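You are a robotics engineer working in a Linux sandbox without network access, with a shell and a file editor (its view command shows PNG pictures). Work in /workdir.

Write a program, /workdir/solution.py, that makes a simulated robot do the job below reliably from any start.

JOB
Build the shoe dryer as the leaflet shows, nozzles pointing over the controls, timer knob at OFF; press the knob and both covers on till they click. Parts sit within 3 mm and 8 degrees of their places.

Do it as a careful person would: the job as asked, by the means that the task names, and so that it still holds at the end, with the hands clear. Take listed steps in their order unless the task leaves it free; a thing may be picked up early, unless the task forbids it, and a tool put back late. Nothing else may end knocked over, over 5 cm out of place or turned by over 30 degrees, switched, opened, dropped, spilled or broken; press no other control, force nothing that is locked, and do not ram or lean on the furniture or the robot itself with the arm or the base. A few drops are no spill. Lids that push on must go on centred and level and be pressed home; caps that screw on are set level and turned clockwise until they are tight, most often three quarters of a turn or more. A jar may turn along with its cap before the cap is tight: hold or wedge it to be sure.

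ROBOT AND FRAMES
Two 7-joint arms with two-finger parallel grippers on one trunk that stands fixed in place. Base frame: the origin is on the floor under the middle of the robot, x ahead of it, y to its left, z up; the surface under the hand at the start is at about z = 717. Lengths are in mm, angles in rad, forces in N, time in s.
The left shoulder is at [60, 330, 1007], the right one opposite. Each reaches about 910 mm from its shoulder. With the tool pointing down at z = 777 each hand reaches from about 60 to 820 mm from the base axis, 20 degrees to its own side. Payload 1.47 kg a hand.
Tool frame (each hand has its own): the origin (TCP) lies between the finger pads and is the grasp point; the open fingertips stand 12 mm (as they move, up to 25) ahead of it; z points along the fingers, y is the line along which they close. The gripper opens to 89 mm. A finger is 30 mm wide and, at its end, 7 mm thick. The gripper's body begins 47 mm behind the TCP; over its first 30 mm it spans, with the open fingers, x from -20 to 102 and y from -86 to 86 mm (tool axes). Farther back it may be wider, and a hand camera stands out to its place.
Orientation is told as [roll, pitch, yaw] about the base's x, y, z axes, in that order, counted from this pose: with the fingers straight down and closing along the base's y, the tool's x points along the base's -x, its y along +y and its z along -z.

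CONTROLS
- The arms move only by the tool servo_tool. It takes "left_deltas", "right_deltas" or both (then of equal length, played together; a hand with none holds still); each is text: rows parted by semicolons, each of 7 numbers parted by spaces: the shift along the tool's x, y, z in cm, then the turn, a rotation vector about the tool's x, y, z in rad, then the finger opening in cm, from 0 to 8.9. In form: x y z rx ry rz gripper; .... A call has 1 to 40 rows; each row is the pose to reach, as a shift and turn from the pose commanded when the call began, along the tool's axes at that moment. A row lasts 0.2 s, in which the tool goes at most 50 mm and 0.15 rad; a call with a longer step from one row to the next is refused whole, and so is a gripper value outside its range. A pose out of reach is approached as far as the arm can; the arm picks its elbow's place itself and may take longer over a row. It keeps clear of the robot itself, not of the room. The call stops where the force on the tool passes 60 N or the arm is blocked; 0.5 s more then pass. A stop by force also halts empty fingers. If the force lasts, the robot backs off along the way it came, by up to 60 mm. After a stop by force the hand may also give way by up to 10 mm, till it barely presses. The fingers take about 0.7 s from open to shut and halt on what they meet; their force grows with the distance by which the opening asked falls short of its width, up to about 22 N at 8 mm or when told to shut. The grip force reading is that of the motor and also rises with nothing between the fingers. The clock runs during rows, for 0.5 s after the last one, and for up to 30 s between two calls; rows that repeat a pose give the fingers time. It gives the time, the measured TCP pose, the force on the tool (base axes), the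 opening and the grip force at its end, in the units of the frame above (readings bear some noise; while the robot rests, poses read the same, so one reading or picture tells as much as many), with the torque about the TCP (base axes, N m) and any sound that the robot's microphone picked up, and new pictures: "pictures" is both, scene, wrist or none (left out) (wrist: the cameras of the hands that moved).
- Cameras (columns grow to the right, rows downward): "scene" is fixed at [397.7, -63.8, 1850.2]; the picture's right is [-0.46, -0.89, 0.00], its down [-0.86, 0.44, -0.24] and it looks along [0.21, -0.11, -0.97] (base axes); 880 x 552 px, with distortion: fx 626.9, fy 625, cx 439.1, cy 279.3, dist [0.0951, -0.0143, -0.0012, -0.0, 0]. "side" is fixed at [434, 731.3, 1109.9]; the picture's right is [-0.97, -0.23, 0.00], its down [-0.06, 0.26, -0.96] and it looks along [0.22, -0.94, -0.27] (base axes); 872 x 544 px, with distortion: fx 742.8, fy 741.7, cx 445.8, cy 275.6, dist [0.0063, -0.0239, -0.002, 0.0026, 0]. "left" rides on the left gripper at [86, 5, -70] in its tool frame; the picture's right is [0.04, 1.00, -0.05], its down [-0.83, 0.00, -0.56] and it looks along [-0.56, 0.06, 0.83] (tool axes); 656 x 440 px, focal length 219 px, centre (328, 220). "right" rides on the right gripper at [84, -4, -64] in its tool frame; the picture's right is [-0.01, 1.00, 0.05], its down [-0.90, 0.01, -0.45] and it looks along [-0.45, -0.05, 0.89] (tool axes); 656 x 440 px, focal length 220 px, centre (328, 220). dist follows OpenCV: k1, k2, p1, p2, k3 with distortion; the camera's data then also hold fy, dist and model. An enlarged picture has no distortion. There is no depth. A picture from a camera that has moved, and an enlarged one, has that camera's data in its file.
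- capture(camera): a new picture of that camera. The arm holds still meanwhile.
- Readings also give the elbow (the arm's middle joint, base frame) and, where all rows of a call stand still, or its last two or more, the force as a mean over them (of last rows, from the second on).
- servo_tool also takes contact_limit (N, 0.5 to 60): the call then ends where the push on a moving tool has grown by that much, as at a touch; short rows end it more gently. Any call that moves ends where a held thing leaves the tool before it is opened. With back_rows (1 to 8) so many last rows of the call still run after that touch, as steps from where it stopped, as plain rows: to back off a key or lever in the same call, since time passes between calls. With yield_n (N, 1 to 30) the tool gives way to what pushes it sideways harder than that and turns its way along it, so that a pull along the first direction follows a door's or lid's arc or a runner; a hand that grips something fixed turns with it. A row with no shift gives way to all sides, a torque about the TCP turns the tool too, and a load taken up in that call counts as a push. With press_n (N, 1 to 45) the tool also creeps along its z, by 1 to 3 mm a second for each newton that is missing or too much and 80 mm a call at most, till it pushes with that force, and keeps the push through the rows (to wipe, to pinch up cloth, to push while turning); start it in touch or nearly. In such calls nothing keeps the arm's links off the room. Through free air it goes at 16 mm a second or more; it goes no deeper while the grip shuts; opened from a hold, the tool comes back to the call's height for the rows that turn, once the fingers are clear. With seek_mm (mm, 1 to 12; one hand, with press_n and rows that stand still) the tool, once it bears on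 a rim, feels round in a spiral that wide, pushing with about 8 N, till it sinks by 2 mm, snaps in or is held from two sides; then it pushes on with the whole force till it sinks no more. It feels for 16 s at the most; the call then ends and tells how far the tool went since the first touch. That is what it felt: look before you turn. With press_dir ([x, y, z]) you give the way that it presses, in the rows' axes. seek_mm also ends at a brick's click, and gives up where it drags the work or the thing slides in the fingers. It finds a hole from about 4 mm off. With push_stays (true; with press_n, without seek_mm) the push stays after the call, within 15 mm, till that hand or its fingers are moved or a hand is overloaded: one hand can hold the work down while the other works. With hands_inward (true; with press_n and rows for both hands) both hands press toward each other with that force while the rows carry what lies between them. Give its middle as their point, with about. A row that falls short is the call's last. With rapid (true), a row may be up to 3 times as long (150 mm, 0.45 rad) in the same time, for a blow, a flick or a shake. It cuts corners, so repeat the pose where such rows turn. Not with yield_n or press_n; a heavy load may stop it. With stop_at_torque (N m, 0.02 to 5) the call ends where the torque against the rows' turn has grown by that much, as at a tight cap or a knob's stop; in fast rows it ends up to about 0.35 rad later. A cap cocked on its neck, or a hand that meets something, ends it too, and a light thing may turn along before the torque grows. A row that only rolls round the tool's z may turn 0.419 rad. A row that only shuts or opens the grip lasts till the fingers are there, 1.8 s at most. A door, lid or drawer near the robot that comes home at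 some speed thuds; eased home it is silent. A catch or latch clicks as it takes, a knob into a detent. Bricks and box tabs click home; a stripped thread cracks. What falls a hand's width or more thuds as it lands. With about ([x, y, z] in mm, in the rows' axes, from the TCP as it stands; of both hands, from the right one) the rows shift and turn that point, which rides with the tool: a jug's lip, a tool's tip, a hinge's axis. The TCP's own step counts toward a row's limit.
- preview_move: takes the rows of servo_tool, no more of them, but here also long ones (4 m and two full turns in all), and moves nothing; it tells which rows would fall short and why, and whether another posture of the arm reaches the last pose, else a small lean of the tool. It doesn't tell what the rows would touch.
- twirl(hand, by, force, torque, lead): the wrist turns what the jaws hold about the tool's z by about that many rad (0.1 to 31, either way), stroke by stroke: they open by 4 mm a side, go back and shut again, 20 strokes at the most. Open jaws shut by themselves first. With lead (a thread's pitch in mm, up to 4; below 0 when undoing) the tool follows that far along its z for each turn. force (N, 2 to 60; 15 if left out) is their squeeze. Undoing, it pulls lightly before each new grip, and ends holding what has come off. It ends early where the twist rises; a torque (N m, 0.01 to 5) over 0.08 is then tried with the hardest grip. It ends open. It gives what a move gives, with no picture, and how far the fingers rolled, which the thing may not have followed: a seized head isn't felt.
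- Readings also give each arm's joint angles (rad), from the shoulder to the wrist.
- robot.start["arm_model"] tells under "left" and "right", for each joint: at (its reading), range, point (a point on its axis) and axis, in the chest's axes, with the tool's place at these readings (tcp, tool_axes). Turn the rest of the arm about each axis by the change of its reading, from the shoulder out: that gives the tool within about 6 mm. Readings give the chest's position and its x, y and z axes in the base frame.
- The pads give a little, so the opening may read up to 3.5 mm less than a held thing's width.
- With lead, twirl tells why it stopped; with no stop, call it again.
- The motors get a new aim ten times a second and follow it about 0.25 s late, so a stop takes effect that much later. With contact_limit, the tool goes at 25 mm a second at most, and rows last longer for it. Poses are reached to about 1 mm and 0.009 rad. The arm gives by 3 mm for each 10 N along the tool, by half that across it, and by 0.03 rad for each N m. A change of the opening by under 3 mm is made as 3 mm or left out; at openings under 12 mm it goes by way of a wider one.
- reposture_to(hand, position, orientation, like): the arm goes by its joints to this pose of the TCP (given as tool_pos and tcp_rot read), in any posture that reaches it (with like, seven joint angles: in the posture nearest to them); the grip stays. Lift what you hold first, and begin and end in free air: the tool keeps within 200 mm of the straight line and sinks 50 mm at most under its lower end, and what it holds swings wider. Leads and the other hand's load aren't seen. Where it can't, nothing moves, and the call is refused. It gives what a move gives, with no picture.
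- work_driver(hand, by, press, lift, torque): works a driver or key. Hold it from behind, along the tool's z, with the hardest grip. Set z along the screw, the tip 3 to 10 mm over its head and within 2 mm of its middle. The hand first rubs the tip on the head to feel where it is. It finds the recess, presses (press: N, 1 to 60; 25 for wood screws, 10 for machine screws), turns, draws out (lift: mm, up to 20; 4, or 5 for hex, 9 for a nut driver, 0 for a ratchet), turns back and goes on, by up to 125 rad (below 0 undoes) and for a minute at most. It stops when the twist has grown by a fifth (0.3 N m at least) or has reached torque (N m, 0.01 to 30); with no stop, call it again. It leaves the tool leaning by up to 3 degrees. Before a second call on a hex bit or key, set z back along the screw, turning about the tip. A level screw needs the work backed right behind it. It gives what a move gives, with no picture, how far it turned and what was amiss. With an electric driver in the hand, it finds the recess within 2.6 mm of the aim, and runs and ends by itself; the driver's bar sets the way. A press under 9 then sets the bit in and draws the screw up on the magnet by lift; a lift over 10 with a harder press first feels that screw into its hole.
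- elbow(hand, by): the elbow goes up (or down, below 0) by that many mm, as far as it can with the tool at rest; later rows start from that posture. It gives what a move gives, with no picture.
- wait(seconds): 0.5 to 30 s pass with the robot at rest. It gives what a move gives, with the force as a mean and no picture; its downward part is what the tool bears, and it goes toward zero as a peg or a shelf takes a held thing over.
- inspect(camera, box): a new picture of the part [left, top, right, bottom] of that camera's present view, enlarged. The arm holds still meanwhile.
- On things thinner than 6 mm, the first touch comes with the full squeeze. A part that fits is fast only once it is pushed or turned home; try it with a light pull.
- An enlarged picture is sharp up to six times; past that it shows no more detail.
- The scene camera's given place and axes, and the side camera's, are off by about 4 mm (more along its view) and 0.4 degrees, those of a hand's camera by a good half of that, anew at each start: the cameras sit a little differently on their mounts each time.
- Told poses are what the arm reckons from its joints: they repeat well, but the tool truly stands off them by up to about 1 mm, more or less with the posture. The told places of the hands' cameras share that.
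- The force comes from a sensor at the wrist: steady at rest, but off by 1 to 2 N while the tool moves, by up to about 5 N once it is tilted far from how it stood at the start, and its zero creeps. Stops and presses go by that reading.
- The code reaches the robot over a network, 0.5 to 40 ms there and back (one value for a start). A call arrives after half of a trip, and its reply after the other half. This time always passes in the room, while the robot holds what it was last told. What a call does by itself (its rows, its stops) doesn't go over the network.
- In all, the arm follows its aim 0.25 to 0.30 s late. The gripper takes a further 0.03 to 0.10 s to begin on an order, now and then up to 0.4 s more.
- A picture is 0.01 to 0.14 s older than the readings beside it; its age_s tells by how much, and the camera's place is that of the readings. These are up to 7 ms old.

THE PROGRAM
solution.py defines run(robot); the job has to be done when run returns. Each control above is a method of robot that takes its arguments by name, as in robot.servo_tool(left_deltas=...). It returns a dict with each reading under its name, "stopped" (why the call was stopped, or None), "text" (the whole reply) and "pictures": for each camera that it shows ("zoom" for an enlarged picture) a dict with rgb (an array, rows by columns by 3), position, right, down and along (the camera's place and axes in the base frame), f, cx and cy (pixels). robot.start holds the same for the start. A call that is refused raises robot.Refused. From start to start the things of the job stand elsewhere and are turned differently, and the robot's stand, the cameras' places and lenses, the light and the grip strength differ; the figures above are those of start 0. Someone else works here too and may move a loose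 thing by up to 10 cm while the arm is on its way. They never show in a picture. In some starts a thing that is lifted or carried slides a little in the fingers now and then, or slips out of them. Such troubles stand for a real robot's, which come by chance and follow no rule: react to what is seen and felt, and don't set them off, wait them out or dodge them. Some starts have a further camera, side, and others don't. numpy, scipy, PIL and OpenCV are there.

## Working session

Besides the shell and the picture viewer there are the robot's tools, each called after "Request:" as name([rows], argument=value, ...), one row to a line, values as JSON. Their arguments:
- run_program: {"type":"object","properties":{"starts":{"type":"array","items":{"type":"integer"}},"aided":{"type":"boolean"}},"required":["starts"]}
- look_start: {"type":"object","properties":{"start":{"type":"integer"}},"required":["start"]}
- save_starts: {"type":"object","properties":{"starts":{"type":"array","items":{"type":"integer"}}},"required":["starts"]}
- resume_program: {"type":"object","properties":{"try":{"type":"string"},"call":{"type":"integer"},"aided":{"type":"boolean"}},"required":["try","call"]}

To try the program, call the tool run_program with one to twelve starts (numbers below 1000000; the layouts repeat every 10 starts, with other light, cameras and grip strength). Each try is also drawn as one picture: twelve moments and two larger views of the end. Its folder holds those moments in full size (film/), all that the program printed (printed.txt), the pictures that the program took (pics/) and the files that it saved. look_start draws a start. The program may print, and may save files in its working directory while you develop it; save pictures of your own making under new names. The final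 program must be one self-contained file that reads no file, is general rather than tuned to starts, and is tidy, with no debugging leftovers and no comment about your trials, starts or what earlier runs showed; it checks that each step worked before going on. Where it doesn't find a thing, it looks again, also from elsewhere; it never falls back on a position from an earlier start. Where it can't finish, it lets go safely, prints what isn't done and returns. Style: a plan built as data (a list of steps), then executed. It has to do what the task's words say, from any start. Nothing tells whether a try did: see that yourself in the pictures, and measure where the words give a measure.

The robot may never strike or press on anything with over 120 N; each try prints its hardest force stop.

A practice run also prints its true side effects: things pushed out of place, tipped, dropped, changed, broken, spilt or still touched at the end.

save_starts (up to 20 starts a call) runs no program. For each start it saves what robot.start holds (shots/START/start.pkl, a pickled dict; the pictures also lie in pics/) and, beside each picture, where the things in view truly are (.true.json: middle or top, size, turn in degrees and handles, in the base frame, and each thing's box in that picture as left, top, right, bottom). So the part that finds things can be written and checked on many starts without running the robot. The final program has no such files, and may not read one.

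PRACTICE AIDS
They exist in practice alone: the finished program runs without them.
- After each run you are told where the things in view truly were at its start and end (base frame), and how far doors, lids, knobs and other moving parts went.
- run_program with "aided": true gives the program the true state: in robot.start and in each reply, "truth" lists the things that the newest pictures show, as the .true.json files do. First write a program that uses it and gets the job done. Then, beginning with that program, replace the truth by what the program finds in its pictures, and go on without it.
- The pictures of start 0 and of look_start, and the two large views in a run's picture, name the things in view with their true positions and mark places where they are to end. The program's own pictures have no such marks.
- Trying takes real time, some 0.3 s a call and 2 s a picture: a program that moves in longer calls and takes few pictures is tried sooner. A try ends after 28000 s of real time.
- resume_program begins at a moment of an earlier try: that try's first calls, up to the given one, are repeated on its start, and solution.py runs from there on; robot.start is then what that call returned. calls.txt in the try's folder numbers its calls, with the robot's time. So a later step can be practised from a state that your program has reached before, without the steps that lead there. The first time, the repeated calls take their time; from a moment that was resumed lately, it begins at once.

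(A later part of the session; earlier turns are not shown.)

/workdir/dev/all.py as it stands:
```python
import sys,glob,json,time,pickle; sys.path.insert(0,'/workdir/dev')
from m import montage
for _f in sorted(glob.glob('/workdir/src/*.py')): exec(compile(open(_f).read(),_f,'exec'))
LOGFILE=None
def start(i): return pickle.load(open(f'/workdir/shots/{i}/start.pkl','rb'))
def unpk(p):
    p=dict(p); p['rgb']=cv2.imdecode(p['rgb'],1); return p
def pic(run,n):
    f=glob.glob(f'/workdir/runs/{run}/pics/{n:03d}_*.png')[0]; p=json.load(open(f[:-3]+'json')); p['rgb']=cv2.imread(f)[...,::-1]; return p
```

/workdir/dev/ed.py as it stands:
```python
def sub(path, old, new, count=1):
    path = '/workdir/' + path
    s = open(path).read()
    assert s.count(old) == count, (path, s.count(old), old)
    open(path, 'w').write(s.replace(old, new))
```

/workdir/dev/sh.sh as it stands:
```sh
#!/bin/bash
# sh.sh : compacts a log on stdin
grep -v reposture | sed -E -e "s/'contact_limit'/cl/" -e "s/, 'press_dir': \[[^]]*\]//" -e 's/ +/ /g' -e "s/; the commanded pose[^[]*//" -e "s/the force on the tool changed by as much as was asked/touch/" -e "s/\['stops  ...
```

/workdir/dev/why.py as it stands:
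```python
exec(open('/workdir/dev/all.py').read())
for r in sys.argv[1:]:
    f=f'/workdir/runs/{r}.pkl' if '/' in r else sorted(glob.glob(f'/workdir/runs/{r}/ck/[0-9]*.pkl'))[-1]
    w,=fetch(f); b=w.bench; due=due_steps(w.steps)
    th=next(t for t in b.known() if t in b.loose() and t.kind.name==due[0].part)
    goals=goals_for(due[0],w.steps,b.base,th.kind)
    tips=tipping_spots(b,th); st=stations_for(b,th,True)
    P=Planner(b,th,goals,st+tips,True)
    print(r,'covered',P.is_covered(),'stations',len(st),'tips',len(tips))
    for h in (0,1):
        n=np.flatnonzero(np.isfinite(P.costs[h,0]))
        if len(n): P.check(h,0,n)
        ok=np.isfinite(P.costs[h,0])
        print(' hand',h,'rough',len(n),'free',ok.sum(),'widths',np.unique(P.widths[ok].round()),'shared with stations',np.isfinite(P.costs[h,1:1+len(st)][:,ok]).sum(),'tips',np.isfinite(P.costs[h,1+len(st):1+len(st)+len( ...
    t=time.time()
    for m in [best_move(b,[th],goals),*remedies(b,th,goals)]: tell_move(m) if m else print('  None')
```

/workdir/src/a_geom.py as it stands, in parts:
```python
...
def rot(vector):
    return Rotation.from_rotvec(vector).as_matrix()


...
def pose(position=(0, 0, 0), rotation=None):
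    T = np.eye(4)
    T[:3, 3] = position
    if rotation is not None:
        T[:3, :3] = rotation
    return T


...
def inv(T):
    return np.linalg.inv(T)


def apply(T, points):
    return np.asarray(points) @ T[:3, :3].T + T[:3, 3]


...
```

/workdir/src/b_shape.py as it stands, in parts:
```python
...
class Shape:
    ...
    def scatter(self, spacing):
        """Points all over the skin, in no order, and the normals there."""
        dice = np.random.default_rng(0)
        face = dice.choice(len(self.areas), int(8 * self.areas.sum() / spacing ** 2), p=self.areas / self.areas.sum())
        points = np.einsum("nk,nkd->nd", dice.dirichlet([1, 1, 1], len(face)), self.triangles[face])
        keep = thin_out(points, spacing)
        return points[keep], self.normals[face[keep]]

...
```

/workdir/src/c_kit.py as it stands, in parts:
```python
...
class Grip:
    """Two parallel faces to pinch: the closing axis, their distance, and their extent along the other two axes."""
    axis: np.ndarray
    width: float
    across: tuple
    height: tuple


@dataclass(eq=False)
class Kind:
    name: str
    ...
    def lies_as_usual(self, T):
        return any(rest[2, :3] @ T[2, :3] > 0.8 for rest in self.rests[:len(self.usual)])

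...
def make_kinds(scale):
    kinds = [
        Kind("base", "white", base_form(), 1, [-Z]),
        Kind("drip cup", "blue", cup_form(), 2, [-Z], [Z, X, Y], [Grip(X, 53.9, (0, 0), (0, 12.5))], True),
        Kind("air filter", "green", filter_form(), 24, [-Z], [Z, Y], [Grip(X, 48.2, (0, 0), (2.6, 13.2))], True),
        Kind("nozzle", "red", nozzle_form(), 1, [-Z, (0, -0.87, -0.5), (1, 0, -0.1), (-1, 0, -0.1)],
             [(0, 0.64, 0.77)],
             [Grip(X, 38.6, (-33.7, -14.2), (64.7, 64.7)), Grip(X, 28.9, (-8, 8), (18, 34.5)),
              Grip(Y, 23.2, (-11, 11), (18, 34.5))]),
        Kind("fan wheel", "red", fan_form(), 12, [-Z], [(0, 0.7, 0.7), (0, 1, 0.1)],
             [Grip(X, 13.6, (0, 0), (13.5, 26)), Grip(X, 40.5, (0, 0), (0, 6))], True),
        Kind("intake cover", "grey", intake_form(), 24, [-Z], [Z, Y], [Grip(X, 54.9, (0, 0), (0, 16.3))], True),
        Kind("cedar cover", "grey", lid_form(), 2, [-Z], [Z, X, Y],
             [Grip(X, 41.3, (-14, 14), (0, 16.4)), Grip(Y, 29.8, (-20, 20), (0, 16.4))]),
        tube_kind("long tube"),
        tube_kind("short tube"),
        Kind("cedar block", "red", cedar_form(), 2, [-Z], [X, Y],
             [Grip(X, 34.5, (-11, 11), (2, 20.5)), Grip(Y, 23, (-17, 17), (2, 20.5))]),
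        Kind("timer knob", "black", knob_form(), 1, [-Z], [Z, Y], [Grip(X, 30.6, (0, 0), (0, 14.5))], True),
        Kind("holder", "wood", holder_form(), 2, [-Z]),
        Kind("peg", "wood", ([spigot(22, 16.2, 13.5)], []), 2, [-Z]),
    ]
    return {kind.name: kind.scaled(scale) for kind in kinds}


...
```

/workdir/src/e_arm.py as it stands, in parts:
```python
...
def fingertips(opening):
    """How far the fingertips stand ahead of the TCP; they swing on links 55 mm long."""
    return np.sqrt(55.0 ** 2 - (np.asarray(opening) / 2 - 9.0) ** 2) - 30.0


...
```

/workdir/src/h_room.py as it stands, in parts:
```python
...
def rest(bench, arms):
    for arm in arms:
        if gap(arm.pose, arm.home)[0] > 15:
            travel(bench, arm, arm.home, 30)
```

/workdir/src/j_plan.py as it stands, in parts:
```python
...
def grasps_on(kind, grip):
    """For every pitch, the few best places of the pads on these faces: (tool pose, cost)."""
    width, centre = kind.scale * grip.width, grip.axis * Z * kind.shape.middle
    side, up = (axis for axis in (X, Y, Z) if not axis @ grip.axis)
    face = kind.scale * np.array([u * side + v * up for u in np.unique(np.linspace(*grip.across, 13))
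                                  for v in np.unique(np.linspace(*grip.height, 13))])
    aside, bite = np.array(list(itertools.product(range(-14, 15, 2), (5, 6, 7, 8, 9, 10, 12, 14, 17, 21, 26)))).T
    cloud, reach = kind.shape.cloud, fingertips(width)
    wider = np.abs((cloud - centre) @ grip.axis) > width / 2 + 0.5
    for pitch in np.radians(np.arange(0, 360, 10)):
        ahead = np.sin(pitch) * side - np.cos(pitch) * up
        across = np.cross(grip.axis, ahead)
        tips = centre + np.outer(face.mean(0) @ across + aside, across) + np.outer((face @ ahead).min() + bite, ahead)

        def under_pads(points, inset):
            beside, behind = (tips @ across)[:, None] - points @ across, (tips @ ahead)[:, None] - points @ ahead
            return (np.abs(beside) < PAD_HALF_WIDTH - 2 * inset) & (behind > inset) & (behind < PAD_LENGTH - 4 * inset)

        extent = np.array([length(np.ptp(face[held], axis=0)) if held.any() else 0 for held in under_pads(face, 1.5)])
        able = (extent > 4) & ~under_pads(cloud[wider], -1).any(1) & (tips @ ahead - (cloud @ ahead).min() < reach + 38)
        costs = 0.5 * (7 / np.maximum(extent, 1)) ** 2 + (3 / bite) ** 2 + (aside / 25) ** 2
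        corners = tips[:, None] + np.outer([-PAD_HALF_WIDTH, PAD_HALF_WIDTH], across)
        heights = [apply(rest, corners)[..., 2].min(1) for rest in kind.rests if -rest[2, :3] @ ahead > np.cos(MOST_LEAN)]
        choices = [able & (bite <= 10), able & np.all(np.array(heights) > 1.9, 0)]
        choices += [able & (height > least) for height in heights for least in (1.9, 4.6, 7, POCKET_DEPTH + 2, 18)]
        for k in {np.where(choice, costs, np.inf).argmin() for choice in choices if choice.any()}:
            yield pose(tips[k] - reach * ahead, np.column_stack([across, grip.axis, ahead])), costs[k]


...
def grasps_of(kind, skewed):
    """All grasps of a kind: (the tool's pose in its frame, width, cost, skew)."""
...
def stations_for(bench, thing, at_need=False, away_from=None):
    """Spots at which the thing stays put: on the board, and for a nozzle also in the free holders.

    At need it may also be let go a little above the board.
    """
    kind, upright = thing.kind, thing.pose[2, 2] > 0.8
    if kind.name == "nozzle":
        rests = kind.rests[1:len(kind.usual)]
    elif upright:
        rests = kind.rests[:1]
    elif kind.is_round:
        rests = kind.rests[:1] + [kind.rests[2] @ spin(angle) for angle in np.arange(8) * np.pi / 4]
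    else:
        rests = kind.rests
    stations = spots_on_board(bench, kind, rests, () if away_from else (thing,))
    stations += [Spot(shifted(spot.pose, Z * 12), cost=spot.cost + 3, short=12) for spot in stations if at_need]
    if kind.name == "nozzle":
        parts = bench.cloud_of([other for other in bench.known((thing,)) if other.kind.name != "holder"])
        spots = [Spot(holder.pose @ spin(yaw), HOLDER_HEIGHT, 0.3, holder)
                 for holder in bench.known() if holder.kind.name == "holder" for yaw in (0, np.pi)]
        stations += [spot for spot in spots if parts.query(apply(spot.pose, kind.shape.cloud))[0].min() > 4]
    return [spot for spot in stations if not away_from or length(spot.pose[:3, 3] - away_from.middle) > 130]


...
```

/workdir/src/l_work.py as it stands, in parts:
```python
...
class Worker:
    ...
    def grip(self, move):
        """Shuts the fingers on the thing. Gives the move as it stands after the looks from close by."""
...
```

```bash
cd /workdir; python3 - <<'E'
exec(open('/workdir/dev/ed.py').read())
sub('src/j_plan.py','''        rests = kind.rests[1:len(kind.usual)]
''','''        rests = kind.rests[1:len(kind.usual)] if kind.lies_as_usual(thing.pose) else kind.rests[1:]
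''')
sub('src/c_kit.py','''    height: tuple

''','''    height: tuple
    slant: float = 0.0      # of these axes, about the part's x
    origin: tuple = (0, 0, 0)

''')
sub('src/c_kit.py','''              Grip(Y, 23.2, (-11, 11), (18, 34.5))]),''','''              Grip(Y, 23.2, (-11, 11), (18, 34.5)), Grip(Y, 22, (-13, 13), (-9, 9), 0.75, (0, -11.5, 49.8))]),''')
sub('src/j_plan.py','''    cloud, reach = kind.shape.cloud, fingertips(width)
    wider = np.abs((cloud - centre) @ grip.axis) > width / 2 + 0.5
''','''    frame = pose(np.multiply(grip.origin, kind.scale), rot(X * grip.slant))
    cloud, rests, reach = apply(inv(frame), kind.shape.cloud), np.array(kind.rests) @ frame, fingertips(width)
    wider = np.abs((cloud - centre) @ grip.axis) > width / 2 + 0.5 + grip.slant
''')
sub('src/j_plan.py','for rest in kind.rests if -rest[2, :3] @ ahead','for rest in rests if -rest[2, :3] @ ahead')
sub('src/j_plan.py','yield pose(tips[k] - reach * ahead,','yield frame @ pose(tips[k] - reach * ahead,')
E
cat > /tmp/t.py <<'E'
exec(open('/workdir/dev/all.py').read())
k=make_kinds(1.0)['nozzle']; g=k.grips[-1]
c=apply(inv(pose(g.origin,rot(X*g.slant))),k.shape.scatter(1.0)[0])
for z in range(-24,25,6): s=c[abs(c[:,2]-z)<1]; print(z, s[:,1].min().round(1), s[:,1].max().round(1), end=' | ')
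print(len(list(grasps_on(k,g))), len(grasps_of(k,False)))
E
python3 /tmp/t.py; python3 dev/why.py 024_start112 024_start113 024_start118 | dev/sh.sh 200;  grep -E "TROUBLE|close long|found long tube True 1" runs/024_start114/log.txt | awk '$1>1004' | dev/sh.sh 130 | awk '{k=$1" "$2; if(k!=p)print; p=k}' | grep -B1 -A1 close | head -14
```

```text
-24 -22.1 8.4 | -18 -17.7 11.4 | -12 -12.2 12.7 | -6 -10.6 11.9 | 0 -10.6 11.2 | 6 -10.7 10.4 | 12 -10.8 9.7 | 18 -10.8 7.1 | 24 -10.9 4.1 | 88 798
024_start112 covered False stations 152 tips 384
 hand 0 rough 53 free 0 widths [] shared with stations 0 tips 0 goal 0
 hand 1 rough 120 free 0 widths [] shared with stations 0 tips 0 goal 0
 None
 None
 None
 None
024_start113 covered False stations 200 tips 384
 hand 0 rough 0 free 0 widths [] shared with stations 0 tips 0 goal 0
 hand 1 rough 400 free 200 widths [29. 39.] shared with stations 4581 tips 0 goal 0
 51 MOVE nozzle right cost 13.76 lean 6>20 w 29.11 open [45. 45.] tips [ 0. 4.5 24.4] from [ 639.8 -357.4 750.4] yaw -144.9 tilt 113.3 to board [ 580.8 -155.6 766.4] yaw -9.1 tilt 140.1 short 0.00
 51 MOVE nozzle right cost 12.61 lean 6>20 w 29.11 open [45. 45.] tips [ 0. 4.5 24.4] from [ 639.8 -357.4 750.4] yaw -144.9 tilt 113.3 to board [564.2 -86.1 766.4] yaw -144.1 tilt 140.1 short 0.00
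 None
 None
024_start118 covered False stations 200 tips 384
 hand 0 rough 302 free 91 widths [28. 37.] shared with stations 1944 tips 0 goal 0
 hand 1 rough 92 free 43 widths [28. 37.] shared with stations 960 tips 0 goal 0
 75 MOVE nozzle left cost 13.51 lean 9>10 w 27.79 open [44. 44.] tips [ 0. 0.5 23.1] from [696.7 -2.1 761. ] yaw 108.2 tilt 139.4 to board [600.2 -37.9 761.2] yaw 3.4 tilt 140.1 short 0.00
 75 MOVE nozzle left cost 12.13 lean 9>10 w 27.79 open [44. 44.] tips [ 0. 0.5 23.1] from [696.7 -2.1 761. ] yaw 108.2 tilt 139.4 to board [573.6 -28.7 761.2] yaw -41.6 tilt 140.1 short 0.00
 None
 None
1323 found long tube True 1 0.58 0.92 203.82 [ 983. -206.9 728.4] yaw -3.9 tilt 90.0
1346 close long tube 0.50 310.91 1.11 [-6. 4.31 14.41] [ 977. -202.6 742.8] yaw 8.7 tilt 89.7 131 TRUE off [ 155. -185.9 -96.9] ya
1371 found long tube True 1 0.47 0.60 355.04 [ 987.7 -208.5 736.4] yaw 178.6 tilt 92.9
1371 TROUBLE no long tube could be found and taken
1478 close long tube 0.94 261.07 0.60 [-0.75 -0.84 -0.07] [816.4 51.3 771.2] yaw 97.5 tilt 0.1 134 TRUE off [-0.4 -0.7 0.1] yaw -8
1525 close long tube 0.96 296.52 0.55 [ 0.74 -0.12 -0.62] [622.9 -0.7 721. ] yaw 142.5 tilt 0.2 139 TRUE off [-0.2 -0.5 -0.1] yaw 
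1570 close long tube 0.59 398.29 0.97 [-10.62 0.11 6.04] [ 967.7 -203.5 747.3] yaw -132.4 tilt 92.8 147 TRUE off [ 148.7 -186.8 -9
1620 found long tube True 1 0.56 0.61 431.98 [ 984.4 -202.3 728.1] yaw 4.7 tilt 89.4
--
1672 found long tube True 1 0.55 0.63 447.49 [ 974.9 -204. 745.4] yaw 1.2 tilt 98.0
1731 close long tube 0.96 248.46 0.60 [-0.37 -0.42 -0.23] [816.8 51.7 771.1] yaw 97.7 tilt 0.1 149 TRUE off [-0.1 -0.3 -0.1] yaw -
1777 close long tube 0.95 297.85 0.56 [-0.01 -0.33 -0.68] [ 644.7 -165.2 720.7] yaw 7.6 tilt 0.1 154 TRUE off [-0.3 -0.3 -0.5] yaw
1839 close long tube 0.52 287.34 1.36 [ 1.52 -0.02 -9.4 ] [ 976.4 -204. 736. ] yaw 0.3 tilt 94.4 162 TRUE off [ 159.5 -187.4 -109.
1870 TROUBLE no long tube could be found and taken
```

```bash
cd /workdir && ls && wc -l src/*.py && cat dev/cfg.json && cat build.sh && cat src/k_eyes.py
```

```text
__pycache__
bak
build.sh
dev
exp
pics
runs
shots
solution.py
src
start0
v
   139 src/a_geom.py
   154 src/b_shape.py
   208 src/c_kit.py
   165 src/d_edges.py
   273 src/e_arm.py
   232 src/f_scene.py
   283 src/g_search.py
   261 src/h_room.py
    43 src/i_steps.py
   413 src/j_plan.py
   288 src/k_eyes.py
   270 src/l_work.py
   111 src/z_dev.py
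  2840 total
{"drops":0.05}
#!/bin/bash
# build.sh dev [extra files...] | final
cd /workdir
if [ "$1" = final ]; then
  cat $(ls src/[a-y]_*.py) | grep -v '#DEV$' > solution.py
else
  shift
  cat $(ls src/[a-y]_*.py) src/z_dev.py "$@" > solution.py
fi
python3 -m py_compile solution.py && wc -l solution.py


# ======================================================================================
# Keeping track of where things are
# ======================================================================================

TOLD_TABLE_HEIGHT = 717.0
CONTENTS = {"nozzle": 4, "drip cup": 4, "air filter": 1, "fan wheel": 1, "intake cover": 1, "long tube": 2,
            "short tube": 2, "cedar cover": 1, "cedar block": 1, "timer knob": 1, "holder": 4, "peg": 4}
SIGHT, HIGH_SIGHT = unit([-0.5, 0, 1]), unit([-0.25, 0, 1])     # lines of sight in the tool frame


class Eyes:
    """Takes the pictures, and keeps the bench true to them."""

    def __init__(self, robot, arms):
        self.robot, self.arms = robot, arms
        self.correction, self.palette = np.eye(4), None
        self.handled = []       # the corners of parts as they were taken or let go since the last review
        self.sought = []        # parts that were looked for all over, in vain
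        self.overview = Photo(take_picture(robot, "scene", None))
        self.bench = Bench(arms, find_board(self.overview, TOLD_TABLE_HEIGHT + BOARD_THICKNESS))

    def from_scene(self, region):
        picture = mosaic(self.robot, "scene", self.overview, region.corners(), 3)
        return Photo(picture, self.correction, [arm.screen() for arm in self.arms], palette=self.palette)

    def region(self, centre, half):
        return Slab(pose([*centre[:2], self.bench.board.z], self.bench.board.pose[:3, :3]), np.ones(2) * half)

    @property
    def everywhere(self):
        return Slab(self.bench.board.pose, self.bench.board.half + [180, 120])

    def go_and_see(self, arm, target, distances, bonus, sight=SIGHT):
        room = Room(self.bench, arm)
        for T in itertools.islice(room.viewpoints(target, distances, sight, 0, bonus), 5):
            if room.route(arm.aim, T, 0):
                travel(self.bench, arm, T, 0)
                return True
        return False

    def go_near(self, thing):
        """Brings a hand's camera close to the thing, and gives that arm."""
        for arm in sorted(self.arms, key=lambda a: length(a.shoulder - thing.middle)):
            if self.go_and_see(arm, thing.middle, [170, 210, 260], lambda sights, _: -sights[:, 2]):
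                return arm
        raise Trouble(f"no hand can get a look at the {thing.kind.name}")

    # ---- the first look round

    def survey(self):
        """Measures the base, the cameras and the kit's scale; finds the parts and what stands round them."""
        bench, shape = self.bench, Shape(*base_form(), spacing=2.5)
        guess = find_base(self.overview, bench.board, shape)
        views, rounds = [], []
        for arm in self.arms:
            views += [(arm.side, photo) for photo in self.views_of_base(arm, guess[:3, 3])]
            rounds += [(arm.side, photos) for photos in self.views_round_board(arm)]
        rest(bench, self.arms)
        self.overview = Photo(take_picture(self.robot, "scene", None))
        whole = self.from_scene(self.everywhere)
        views += [(side, photo) for side, photos in rounds for photo in photos]
        views.append(("scene", whole.crop(apply(guess, shape.corners), 50)))
        sightings = [(camera, photo, locate_base(photo, shape, guess)) for camera, photo in views
                     if photo.open_to(apply(guess, shape.corners)).mean() > 0.7]
        log('sightings', [(c[0], round(float(f.support), 2)) for c, _, f in sightings])  #DEV
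        sightings = [(camera, photo, fit) for camera, photo, fit in sightings
                     if (fit.support > 0.7 and fit.doubt < 1) or camera == "scene"]
        if len(sightings) < 3:
            raise Trouble("the hands' cameras do not show the base")
        base_pose, scale, corrections = calibrate(sightings, guess)

        self.correction = corrections["scene"]
        for photo in (self.overview, whole):
            photo.correct(self.correction)
        for camera, photo in views:
            photo.correct(corrections[camera])
        kinds = make_kinds(scale)
        bench.board = find_board(self.overview, base_pose[2, 3] - scale * BASE_HEIGHT)
        bench.base = Thing(kinds["base"], base_pose)
        bench.things = [bench.base] + [Thing(kinds[name]) for name, count in CONTENTS.items() for _ in range(count)]
        self.palette = whole.palette = Palette([whole], bench.deck, bench.board)
        for arm in self.arms:
            own = [photo for side, photo in views if side == arm.side] or [whole]
            arm.correction, arm.palette = corrections[arm.side], Palette(own, bench.deck, bench.board)

        points = np.vstack([np.zeros((0, 3))] + [edge_points(photos[0], photos[1:]) for _, photos in rounds])
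        bench.note_leaflet(points)
        keep('survey', self, whole, points)  #DEV
        find_missing(bench, whole, self.everywhere, bench.things)
        bench.note_clutter(points)
        self.search_by_hand(bench.missing())
        self.sought = bench.missing()
        bench.note_clutter(points)
        snap('survey', [from_above(whole, self.everywhere, 0.8)], bench.bodies(), bench.bodies())  #DEV

    def views_of_base(self, arm, target):
        turns = []

        def novelty(sights, rotations):
            apart = [np.minimum(length(rotvec(rotations @ R.T)), 1.5) + 2 * np.minimum(length(sights - R @ SIGHT), 0.6)
                     for R in turns]
            return 3 * np.min(apart, 0) if turns else 0

        while len(turns) < 3 and self.go_and_see(arm, target, [240, 280, 330, 390], novelty):
            turns.append(arm.pose[:3, :3])
            yield arm.photo()

    def views_round_board(self, arm):
        """Groups of four photos of the board's ends and of its far side, each taken a little apart."""
        board = self.bench.board
        for side, far in [(-1, 0), (0, 1), (1, 0)]:
            target = apply(board.pose, [side * (board.half[0] + 60), far * board.half[1], 110])
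            wanted = unit(board.pose[:3, :3] @ [0.55 * side, 0.6, -1])
            if arm is min(self.arms, key=lambda a: length(a.shoulder - target)) and self.go_and_see(
                    arm, target, [420, 490, 570], lambda sights, _: -5 * length(sights - wanted), HIGH_SIGHT):
                first, back = arm.aim, unit((arm.shoulder - arm.aim[:3, 3]) * [1, 1, 0])
                inward = np.cross(Z, back) * np.sign(np.cross(Z, back) @ (board.pose - first)[:3, 3])
                photos = [arm.photo()]
                for offset in (60 * back, 60 * back + 60 * inward, 15 * back + 60 * inward):
                    travel(self.bench, arm, shifted(first, offset))
                    photos.append(arm.photo())
                yield photos[2:] + photos[:2]

    # ---- from above

    def review(self):
        """With the arms at rest, looks closely at all that has changed since the last time."""
        bench = self.bench
        rest(bench, self.arms)
        self.follow_base()
        before, self.overview = self.overview, Photo(take_picture(self.robot, "scene", None), self.correction)
        change = np.log((self.overview.blurred(1.1) + 15) / (before.blurred(1.1) + 15))
        inside = outline_mask(self.overview, self.everywhere.corners())
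        changed = (np.abs(change - np.median(change[inside], 0)).max(2) > 0.11) & inside
        while self.handled:
            changed |= outline_mask(self.overview, self.handled.pop())
        count, labels = cv2.connectedComponents(cv2.dilate(changed.astype(np.uint8), disc(31)))
        places = []
        for patch in (changed & (labels == label) for label in range(1, count)):
            if patch.sum() > 12:
                points = apply(inv(bench.board.pose), self.overview.on_level(pixels_of(patch), bench.board.z))
                middle = apply(bench.board.pose, (points.min(0) + points.max(0)) / 2)
                region = self.region(middle, np.ptp(points[:, :2], axis=0) / 2 + 60)
                places.append((self.from_scene(region), region))
                for thing in bench.known():
                    if thing.kind.grips and patch[silhouette(self.overview, *thing.body)].mean() > 0.05:
                        self.check_from_above(thing, places[-1][0])
        for photo, region in places:
            find_missing(bench, photo, region, bench.things)
            snap('review', [photo], bench.bodies(), bench.bodies())  #DEV
        if lost := [thing for thing in bench.missing() if thing not in self.sought]:
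            self.look_again(lost)
        self.sought = bench.missing()

    def follow_base(self):
        """The base stands loose on the board. Finds it again, however far it has been pushed."""
        bench, (shape, T) = self.bench, self.bench.base.body
        level, best = spring((30, 30, 0.01), (0.01, 0.01, 10)), Fit(T)
        near = [(np.zeros(3), 0)]
        far = sorted(((np.array([x, y, 0]), yaw) for x, y in itertools.product(range(-105, 106, 15), repeat=2)
                      for yaw in (0, 0.2, -0.2) if np.hypot(x, y) < 115), key=lambda push: length(push[0]) + 200 * abs(push[1]))
        for margin, pushes in ((25, near), (140, far)):
            photo = self.from_scene(Slab(T, bench.deck.half + margin))
            coarse = photo.crop(apply(T, shape.corners), margin, 1.0)
            for shift, yaw in pushes:
                fit = fit_shape(shape, shifted(T, shift) @ spin(yaw), [coarse], level, reaches=(12, 8, 5, 3))
                riders = [(thing.kind.shape, fit.pose @ inv(T) @ thing.pose) for thing in bench.known() if thing.fitted]
                best = fit_shape(shape, fit.pose, [photo], level, riders, (3, 2, 1.5, 1)) if fit.support > 0.3 else fit
                if best.support > 0.65:
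                    log('  base', best.support, (best.pose - T)[:3, 3], np.degrees(gap(best.pose, T)[1]))  #DEV
                    if np.dot(gap(best.pose, T), (1, 100)) > 1.2:
                        bench.move_base(best.pose)
                    return
        raise Trouble("the base is not in sight")

    def check_from_above(self, thing, photo):
        fit = fit_at_rest(self.bench, thing.kind, thing.pose, photo, (thing,), fit_part if thing.fitted else fit_from_around)
        log('  review', thing.kind.name, thing.fitted, fit.support, fit.seen, (fit.pose - thing.pose)[:3, 3])  #DEV
        if fit.seen < 3 * thing.kind.shape.radius:
            return
        if fit.support < (0.3 if thing.fitted else 0.55):
            thing.pose, thing.fitted = None, False
        elif not thing.fitted and np.dot(gap(fit.pose, thing.pose), (1, 20)) > 3:
            thing.pose = fit.pose
        elif length(apply(fit.pose, thing.kind.shape.middle) - thing.middle) > 3:
            thing.fitted = False

    def search_by_hand(self, things):
        """Looks all over with the hands' cameras till every thing is found; first where the resting arms hide most."""
        bench = self.bench
        targets = apply(bench.board.pose, [[*bench.board.half * place, 20]
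                                           for place in itertools.product((-1, -0.5, 0, 0.5, 1), (-0.6, 0.6))])
        for target in sorted(targets, key=lambda target: min(length(arm.shoulder - target) for arm in self.arms)):
            if all(thing.pose is not None for thing in things):
                break
            arm = min(self.arms, key=lambda a: length(a.shoulder - target))
            region = self.region(target, 150)
            if self.go_and_see(arm, target, [300, 360, 420], lambda sights, _: -4 * sights[:, 2], HIGH_SIGHT):
                find_missing(bench, arm.photo(region.corners()), region, things)
        rest(bench, self.arms)

    def look_again(self, things):
        """Takes a fresh and close look at things that could not be found or taken."""
        for thing in things:
            with contextlib.suppress(Trouble):
                if thing.pose is not None:
                    self.look_closely(self.go_near(thing), thing)
        if any(thing.pose is None for thing in things):
            rest(self.bench, self.arms)
            find_missing(self.bench, self.from_scene(self.everywhere), self.everywhere, things)
            self.search_by_hand(things)

    # ---- from the hand

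    def look_closely(self, arm, thing):
        """Brings the pose of a loose thing up to date from the hand's camera."""
        bench, kind, middle = self.bench, thing.kind, thing.middle
        self.handled.append(thing.corners)
        photo = arm.photo(thing.corners, 30)
        unsure = np.outer([-12, -6, 6, 12, 18, 24], unit(self.overview.eye - middle))
        fit = fit_from_around(kind, thing.pose, [photo], bench.bodies((thing,)), rest_spring(lift=2, tilt=5), unsure)
        log('  close', kind.name, fit.support, fit.seen, fit.doubt, (fit.pose - thing.pose)[:3, 3], show(fit.pose), snap('close', [photo], [(kind.shape, fit.pose)], bench.bodies((thing,))), vs_truth(arm, kind, fit.pose))  #DEV
        if fit.seen < 70:
            return
        thing.pose = None
        if fit.support < 0.75 or not kind.lies_as_usual(fit.pose):
            least = max(fit.support - 0.05 * (not kind.lies_as_usual(fit.pose)), 0.65)
            find_missing(bench, photo, self.region(middle, 30 + 2 * kind.shape.radius), [thing], least)
        if thing.pose is None and fit.support > 0.5:
            thing.pose = shifted(fit.pose, Z * bench.sunk(kind.shape, fit.pose))
        if thing.pose is None:
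            bench.phantoms.append((kind, middle))
            raise Trouble(f"the {kind.name} is not where it was seen")

    def look_in_hand(self, arm, more_photos=()):
        """Brings the pose of what the hand holds up to date."""
        thing = arm.load
        photos, others = [arm.photo(thing.corners, 12), *more_photos], self.bench.bodies((thing,))
        pads, axes = apply(arm.pose, Z * (fingertips(arm.opening) - 6)), arm.pose[:3, :3]
        stiffness = spring((3, 1, 3), (2, 6, 2), axes)
        best = fit_part(thing.kind, thing.pose, photos, others, stiffness, (3, 2, 1.5, 1, 0.7))
        slips = [(0 * Y, 0 * Y, 0.88)] + [(Y * size, 0 * Y, 0.88) for size in (0.1, -0.1)]
        slips += [(0 * Y, way * size, 0.8) for size in (6, -6) for way in (Z, X)]
        slips += [(way * size, 0 * Y, 0.72) for size in (0.22, -0.22, 0.45, -0.45) for way in (Y, X)]
        for turn, shift, good_enough in slips:
            if best.support < good_enough:
                start = shifted(turned(thing.pose, axes @ turn, pads), axes @ shift)
                fit = fit_part(thing.kind, start, photos, others, stiffness / 9, (6, 4, 3, 2, 1.5, 1, 0.7))
                best = fit if fit.support > best.support + 0.02 else best
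        log('  in hand', thing.kind.name, best.support, best.seen, best.doubt, (best.pose - thing.pose)[:3, 3] @ axes, np.degrees(rotvec(best.pose[:3, :3] @ thing.pose[:3, :3].T) @ axes), snap('hand', photos[:1], [(thing.kind.shape, best.pose)], others), vs_truth(arm, thing.kind, best.pose))  #DEV
        if best.support > 0.4:
            thing.pose = best.pose
            arm.hold(thing)

    def seat_as_seen(self, arm, spot):
        """The spot's pose as this hand's camera shows it now, and the photos."""
        if spot.host is None:
            return spot.pose, []
        photos = [arm.photo(spot.pose[None, :3, 3] + Z * spot.depth, 50), arm.photo()]
        for give, reaches in [(1.5, (3, 2, 1.5, 1, 0.7)), (8, (9, 6, 4, 3, 2, 1.5, 1, 0.7))]:
            fit = fit_shape(*spot.host.body, photos, spring((give, give, 1), (0.4, 0.4, 0.7 * give)),
                            self.bench.bodies((spot.host,)), reaches)
            if fit.support > 0.75 or fit.seen < 60:
                break
        seat = fit.pose @ inv(spot.host.pose) @ spot.pose
        log('  seat', spot.host.kind.name, fit.support, fit.seen, fit.doubt, (seat - spot.pose)[:3, 3], np.degrees(rotvec(seat[:3, :3] @ spot.pose[:3, :3].T)), snap('seat', photos[:1], [(spot.host.kind.shape, fit.pose)], self.bench.bodies((spot.host,))))  #DEV
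        if fit.support < 0.45 and fit.seen > 60:
            raise Trouble(f"the {spot.host.kind.name} is not where it was seen")
        return seat, photos

    def misfit(self, arm, thing, spot):
        """How a part that was let go lies off its seat: aside, above, and in its angle."""
        seat, photos = self.seat_as_seen(arm, replace(spot, host=self.bench.base))
        seat, others = shifted(seat, -Z * spot.short), self.bench.bodies((thing,))
        photos[1] = arm.photo(thing.corners, 15)
        fit = max((fit_part(thing.kind, T, photos, others, spring((0.7, 0.7, 5), (2, 2, 6)), (3, 2, 1.5, 1, 0.7))
                   for T in (seat, thing.pose)), key=lambda fit: fit.support)
        off = inv(seat) @ fit.pose
        turn = rotvec(off[:3, :3]) * [1, 1, thing.kind.turns == 1 or not thing.kind.is_round]
        shift = (fit.pose - seat)[:3, 3]
        log('  misfit', thing.kind.name, fit.support, fit.seen, shift, np.degrees(turn), snap('fitted', photos[1:], [(thing.kind.shape, fit.pose)], others), vs_truth(arm, thing.kind, fit.pose))  #DEV
        if fit.support < 0.35 and fit.seen > 60:
            thing.pose = None
            raise Trouble(f"the {thing.kind.name} is not in its seat")
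        thing.pose = spot.end @ off
        return length(shift[:2]), shift[2], length(turn)
```

```bash
cd /workdir && cat src/l_work.py
```

```text
# ======================================================================================
# The work
# ======================================================================================

MOST_TURNS, MOST_FAILURES = 90, 10


class Worker:
    """Takes parts, puts them in place, and checks each of these acts."""

    def __init__(self, eyes, steps):
        self.eyes, self.bench, self.steps = eyes, eyes.bench, steps
        self.stumped = False    # whether the last turn found nothing to do, and took a closer look instead
        self.trying = []        # the tool poses of the move that is under way

    def advance(self):
        """Does one thing toward one of the steps that are due."""
        bench, due, tasks = self.bench, due_steps(self.steps), []
        for step in due:
            things = [thing for thing in bench.loose() if thing.kind.name == step.part]
            goals = goals_for(step, self.steps, bench.base, things[0].kind)
            tasks.append(([thing for thing in things if thing.pose is not None], goals))
            for thing, goal in itertools.product(*tasks[-1]):
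                distance, angle = gap(thing.pose, goal.end)
                if distance < 0.5 * step.depth + 2 and angle < 0.2 and thing.checks < 2 + step.clicks:
                    return self.finish(self.eyes.go_near(thing), thing, goal)
        move = next(filter(None, self.moves_for(due, tasks)), None)
        self.stumped = move is None
        if self.stumped:
            self.eyes.look_again([thing for thing in bench.loose() if any(step.part == thing.kind.name for step in due)])
            raise Trouble(f"no {due[0].part} could be found and taken")
        move = self.grip(move)
        if move.thing.clicked and gap(move.thing.pose, move.target.pose)[0] < 5:
            return self.turn(move)
        return self.put(self.lift(move))

    def moves_for(self, due, tasks):
        """Moves toward the tasks, (things, goals), the best first; None for each that cannot be made."""
        bench = self.bench
        for thing in bench.on_base():
            if thing in bench.loose() and not thing.clicked and thing.fetches < 4:
                thing.fetches += 1
                yield best_move(bench, [thing], [goal for things, goals in tasks if thing in things for goal in goals])
                yield best_move(bench, [thing], stations_for(bench, thing, True))
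        if any(step.part == "long tube" for step in due):    # once fitted, the tubes are in the way and no rake is at hand
            for thing in bench.known():
                if thing.kind.name == "nozzle" and thing.fetches < 4 and is_stranded(bench, thing, self.steps):
                    thing.fetches += 1
                    places = stations_for(bench, thing, True)
                    yield best_move(bench, [thing], places)
                    yield from remedies(bench, thing, places)
        for things, goals in tasks:
            yield best_move(bench, things, goals)
        if self.stumped:
            goals_of = {thing: goals for things, goals in tasks[::-1] for thing in things}
            for moves in zip(*(remedies(bench, *task) for task in goals_of.items())):
                yield from moves

    def grip(self, move):
        """Shuts the fingers on the thing. Gives the move as it stands after the looks from close by."""
        bench, thing = self.bench, move.thing
        for tolerance in (1.5, 3, 5, 5):
            tell_move(move)  #DEV
            self.trying = [thing.pose @ move.grasp]
            travel(bench, move.arm, thing.pose @ move.grasp @ pose(-Z * STAND_OFF), move.openings[0])
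            self.eyes.look_closely(move.arm, thing)
            if np.dot(gap(thing.pose @ move.grasp, move.source.pose @ move.grasp), (1, 20)) > tolerance:
                move = self.plan(thing, move.goals)
            distance, angle = gap(move.arm.pose, thing.pose @ move.grasp @ pose(-Z * STAND_OFF))
            if distance < 12 and angle < 0.2:
                break
        else:
            raise Trouble(f"the {thing.kind.name} does not look the same twice")
        tell_move(move)  #DEV
        arm, goal = move.arm, thing.pose @ move.grasp
        arm.glide(goal @ pose(-Z * (STAND_OFF - 10)), 15, move.openings[0])
        arm.free_force = arm.force
        if arm.glide(goal @ inv(arm.pose) @ arm.aim, 4, contact_limit=5):
            if gap(arm.pose, goal)[0] > 3:
                raise Trouble(f"the fingers met something on their way to the {thing.kind.name}")
            arm.glide(shifted(arm.aim, Z))
        arm.set_opening(move.width - 10)
        if arm.opening < arm.asked_opening + 3:
            raise Trouble(f"the fingers missed the {thing.kind.name}")
        thing.pose, thing.fitted = arm.pose @ inv(move.grasp), False
        arm.hold(thing)
        return move

    def turn(self, move):
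        """A part that has clicked would take the base along if it were lifted, so it is only turned in its seat."""
        arm, thing, spot = move.arm, move.thing, move.target
        arm.glide(turned(arm.aim, Z * rotvec(spot.pose[:3, :3] @ thing.pose[:3, :3].T), thing.middle), stop_at_torque=0.2)
        self.let_go(arm, move.openings[1])
        thing.checks, self.trying = 0, []
        self.finish(arm, thing, spot)

    def lift(self, move):
        """Lifts the gripped thing clear. Gives the move as it stands after a look at it."""
        arm, thing, below = move.arm, move.thing, move.arm.aim
        if arm.glide(shifted(below, Z * move.source.rise), 5, contact_limit=20) or (arm.free_force - arm.force)[2] > 2.5:
            arm.glide(below, 3)
            self.let_go(arm, move.openings[0])
            raise Trouble(f"the {thing.kind.name} is caught")
        self.eyes.look_in_hand(arm)
        distance, angle = gap(inv(arm.load_pose), move.grasp)
        return self.plan(thing, move.goals) if distance > 3 or angle > 0.08 else move

    def plan(self, thing, goals):
        move = best_move(self.bench, [thing], goals)
        if move is None:
            raise Trouble(f"the {thing.kind.name} cannot be put in place as it lies")
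        return move

    def put(self, move):
        arm, thing, spot = move.arm, move.thing, move.target
        self.trying.append(spot.pose @ inv(arm.load_pose))
        travel(self.bench, arm, shifted(self.trying[-1], Z * spot.rise))
        arm.clicked = False
        for attempt in range(3):
            seat, photos = self.eyes.seat_as_seen(arm, spot)
            self.eyes.look_in_hand(arm, photos[:1])
            if self.lower(arm, seat, spot, feel=attempt > 0):
                break
            arm.glide(shifted(arm.pose, Z * (seat[2, 3] + spot.rise - thing.pose[2, 3])), 5, contact_limit=25)
        else:
            raise Trouble(f"the {thing.kind.name} does not go into its seat")
        if spot.drag is not None:
            return self.rake(arm, spot)
        self.let_go(arm, move.openings[1], spot.fall)
        thing.checks, thing.clicked, self.trying = 0, arm.clicked, []
        return spot.step and self.finish(arm, thing, spot)

    def lower(self, arm, seat, spot, feel):
        """Lowers the load onto or into its seat. Tells whether it is far enough in to be let go."""
        def height():
            return arm.load.pose[2, 3] - seat[2, 3]

        arm.settle_at(shifted(seat, Z * (spot.depth + 4)) @ inv(arm.load_pose))
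        beyond = 0 if spot.short else 1.5
        if spot.host is None:
            arm.glide(shifted(arm.aim, -Z * (height() + beyond)), 1.5, contact_limit=3)
            return height() < 5
        for _ in range(5):
            before = height()
            arm.glide(shifted(arm.aim, -Z * (before + beyond)), 2, contact_limit=6)
            log('  lowered', before, height())  #DEV
            stuck = before - height() < 0.7
            if stuck and feel and height() > spot.depth - 4:
                feel = False
                arm.push_down(10, seek_mm=4)
                log('  sought', height())  #DEV
            elif stuck or height() < 2.5:
                break
        return height() < (2.5 if spot.short else np.clip(0.45 * spot.depth, 2, 7))

    def let_go(self, arm, opening, fall=None):
        self.eyes.handled += [arm.load.corners] if arm.load else []
        arm.load = None
        if length(arm.force) > 5:
            arm.follow([arm.pose])
        arm.set_opening(max(opening, arm.opening + 4) if fall is None else arm.opening + 6)
        if fall is not None:
            arm.glide(shifted(arm.aim, 20 * fall), 3)
        arm.glide(arm.aim @ pose(-Z * STAND_OFF), 10)

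    def finish(self, arm, thing, spot):
        """Checks a part in its seat, and presses it home where it has to click or stands proud."""
        name, step = thing.kind.name, spot.step
        thing.checks += 1
        aside, above, angle = self.eyes.misfit(arm, thing, spot)
        if aside < 4 and angle < 0.15 and (above > 1.8 or aside > 1.8 or (step.clicks and not thing.clicked)):
            arm = self.press(thing, step.clicks)
            aside, above, angle = self.eyes.misfit(arm, thing, spot)
        if aside > 4 or angle > 0.1:
            thing.checks += 2
            raise Trouble(f"the {name} sits askew")
        if aside > 2.5 or above > (2.2 if thing.checks < 2 else 2.9):
            raise Trouble(f"the {name} is not home")
        if step.clicks and not thing.clicked and (thing.checks < 2 or above > 1):
            raise Trouble(f"the {name} has not clicked")
        log('FITTED', name, thing.clicked)  #DEV
        thing.pose, thing.fitted, thing.checks, step.thing = spot.end, True, 0, thing

    def press(self, thing, till_it_clicks):
        """Presses on the thing with shut fingers. Gives the arm that did it."""
        arm, touch = touch_on(self.bench, thing)
        travel(self.bench, arm, shifted(touch, Z * 10) @ pose(-Z * 15), 0)
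        arm.clicked = False
        arm.glide(shifted(touch, Z * 10), 5, contact_limit=3)
        arm.glide(shifted(touch, -Z * 12), 2.5, contact_limit=3)
        for force in (16, 26, 33, 39, 45) if till_it_clicks else (10 * thing.checks,):
            if arm.push_down(force, slant=0.2 if thing.checks % 2 else 0.1) or arm.clicked:
                break
        arm.glide(shifted(touch, Z * 5), 12)
        arm.glide(shifted(touch, Z * 25) @ pose(-Z * 20), 12)
        thing.clicked |= arm.clicked
        return arm

    def rake(self, arm, spot):
        """Draws the tube that the hand holds along, and then puts it away."""
        tube = arm.load
        arm.glide(shifted(arm.aim, spot.drag), 4, contact_limit=8)
        arm.glide(shifted(arm.aim, Z * spot.rise), 5)
        seats = [goal for step in due_steps(self.steps) if step.part == tube.kind.name
                 for goal in goals_for(step, self.steps, self.bench.base, tube.kind)]
        self.put(self.plan(tube, seats or stations_for(self.bench, tube, True)))

    def recover(self):
        """Notes the move that failed, sets down what a hand holds, and draws the hands back from the work."""
        self.bench.mishaps, self.trying = self.bench.mishaps + self.trying, []
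        for arm in self.bench.arms:
            if arm.load:
                with contextlib.suppress(Trouble):
                    if move := best_move(self.bench, [arm.load], stations_for(self.bench, arm.load, True)):
                        self.put(move)
            with contextlib.suppress(Trouble):
                if arm.load:
                    arm.glide(shifted(arm.aim, -Z * self.bench.above_floor(arm.load.corners).min()), 4, contact_limit=4)
            if gap(arm.pose, arm.home)[0] > 15 and (arm.load or Room(self.bench, arm).freedom(arm.pose[None], arm.opening)[0] < 6):
                self.let_go(arm, arm.opening + 10)


def execute(worker, steps):
    """Works through the steps in the leaflet's order; a step that has come undone is done again."""
    failures = done = 0
    for turn in itertools.count():
        try:
            worker.eyes.review()
            before, done = done, sum(step.done for step in steps)
            if done > before:
                failures, worker.bench.mishaps = 0, []
            checkpoint(worker, turn)  #DEV
            if done == len(steps) or failures >= MOST_FAILURES or turn >= MOST_TURNS:
                return
            worker.advance()
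        except Exception as trouble:    # whatever went wrong, the hands must not stay in the work
            if not isinstance(trouble, Trouble): log('CRASH', __import__('traceback').format_exc())  #DEV
            print(f"Trying anew: {trouble}.")
            log('TROUBLE', trouble)  #DEV
            worker.recover()
            if (failures := failures + 1) > MOST_FAILURES:
                return


def look_round(robot):
    """Gives eyes that know the work place, or None."""
    arms = [Arm(robot, side) for side in HANDS]
    for arm in arms:
        arm.go_home_first()
    for _ in range(3):
        try:
            eyes = Eyes(robot, arms)
            eyes.survey()
            return eyes
        except Exception as trouble:
            log('CRASH', __import__('traceback').format_exc())  #DEV
            print(f"Looking anew: {trouble}.")
    return None


def run(robot):
    robot = Counting(robot)  #DEV
    if resumed(robot): return  #DEV
    steps = leaflet_steps()
    if eyes := look_round(robot):
        execute(Worker(eyes, steps), steps)
    left = [step.part for step in steps if not step.done]
    print(f"Not fitted: {', '.join(left)}." if left else "The shoe dryer is built.")
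```

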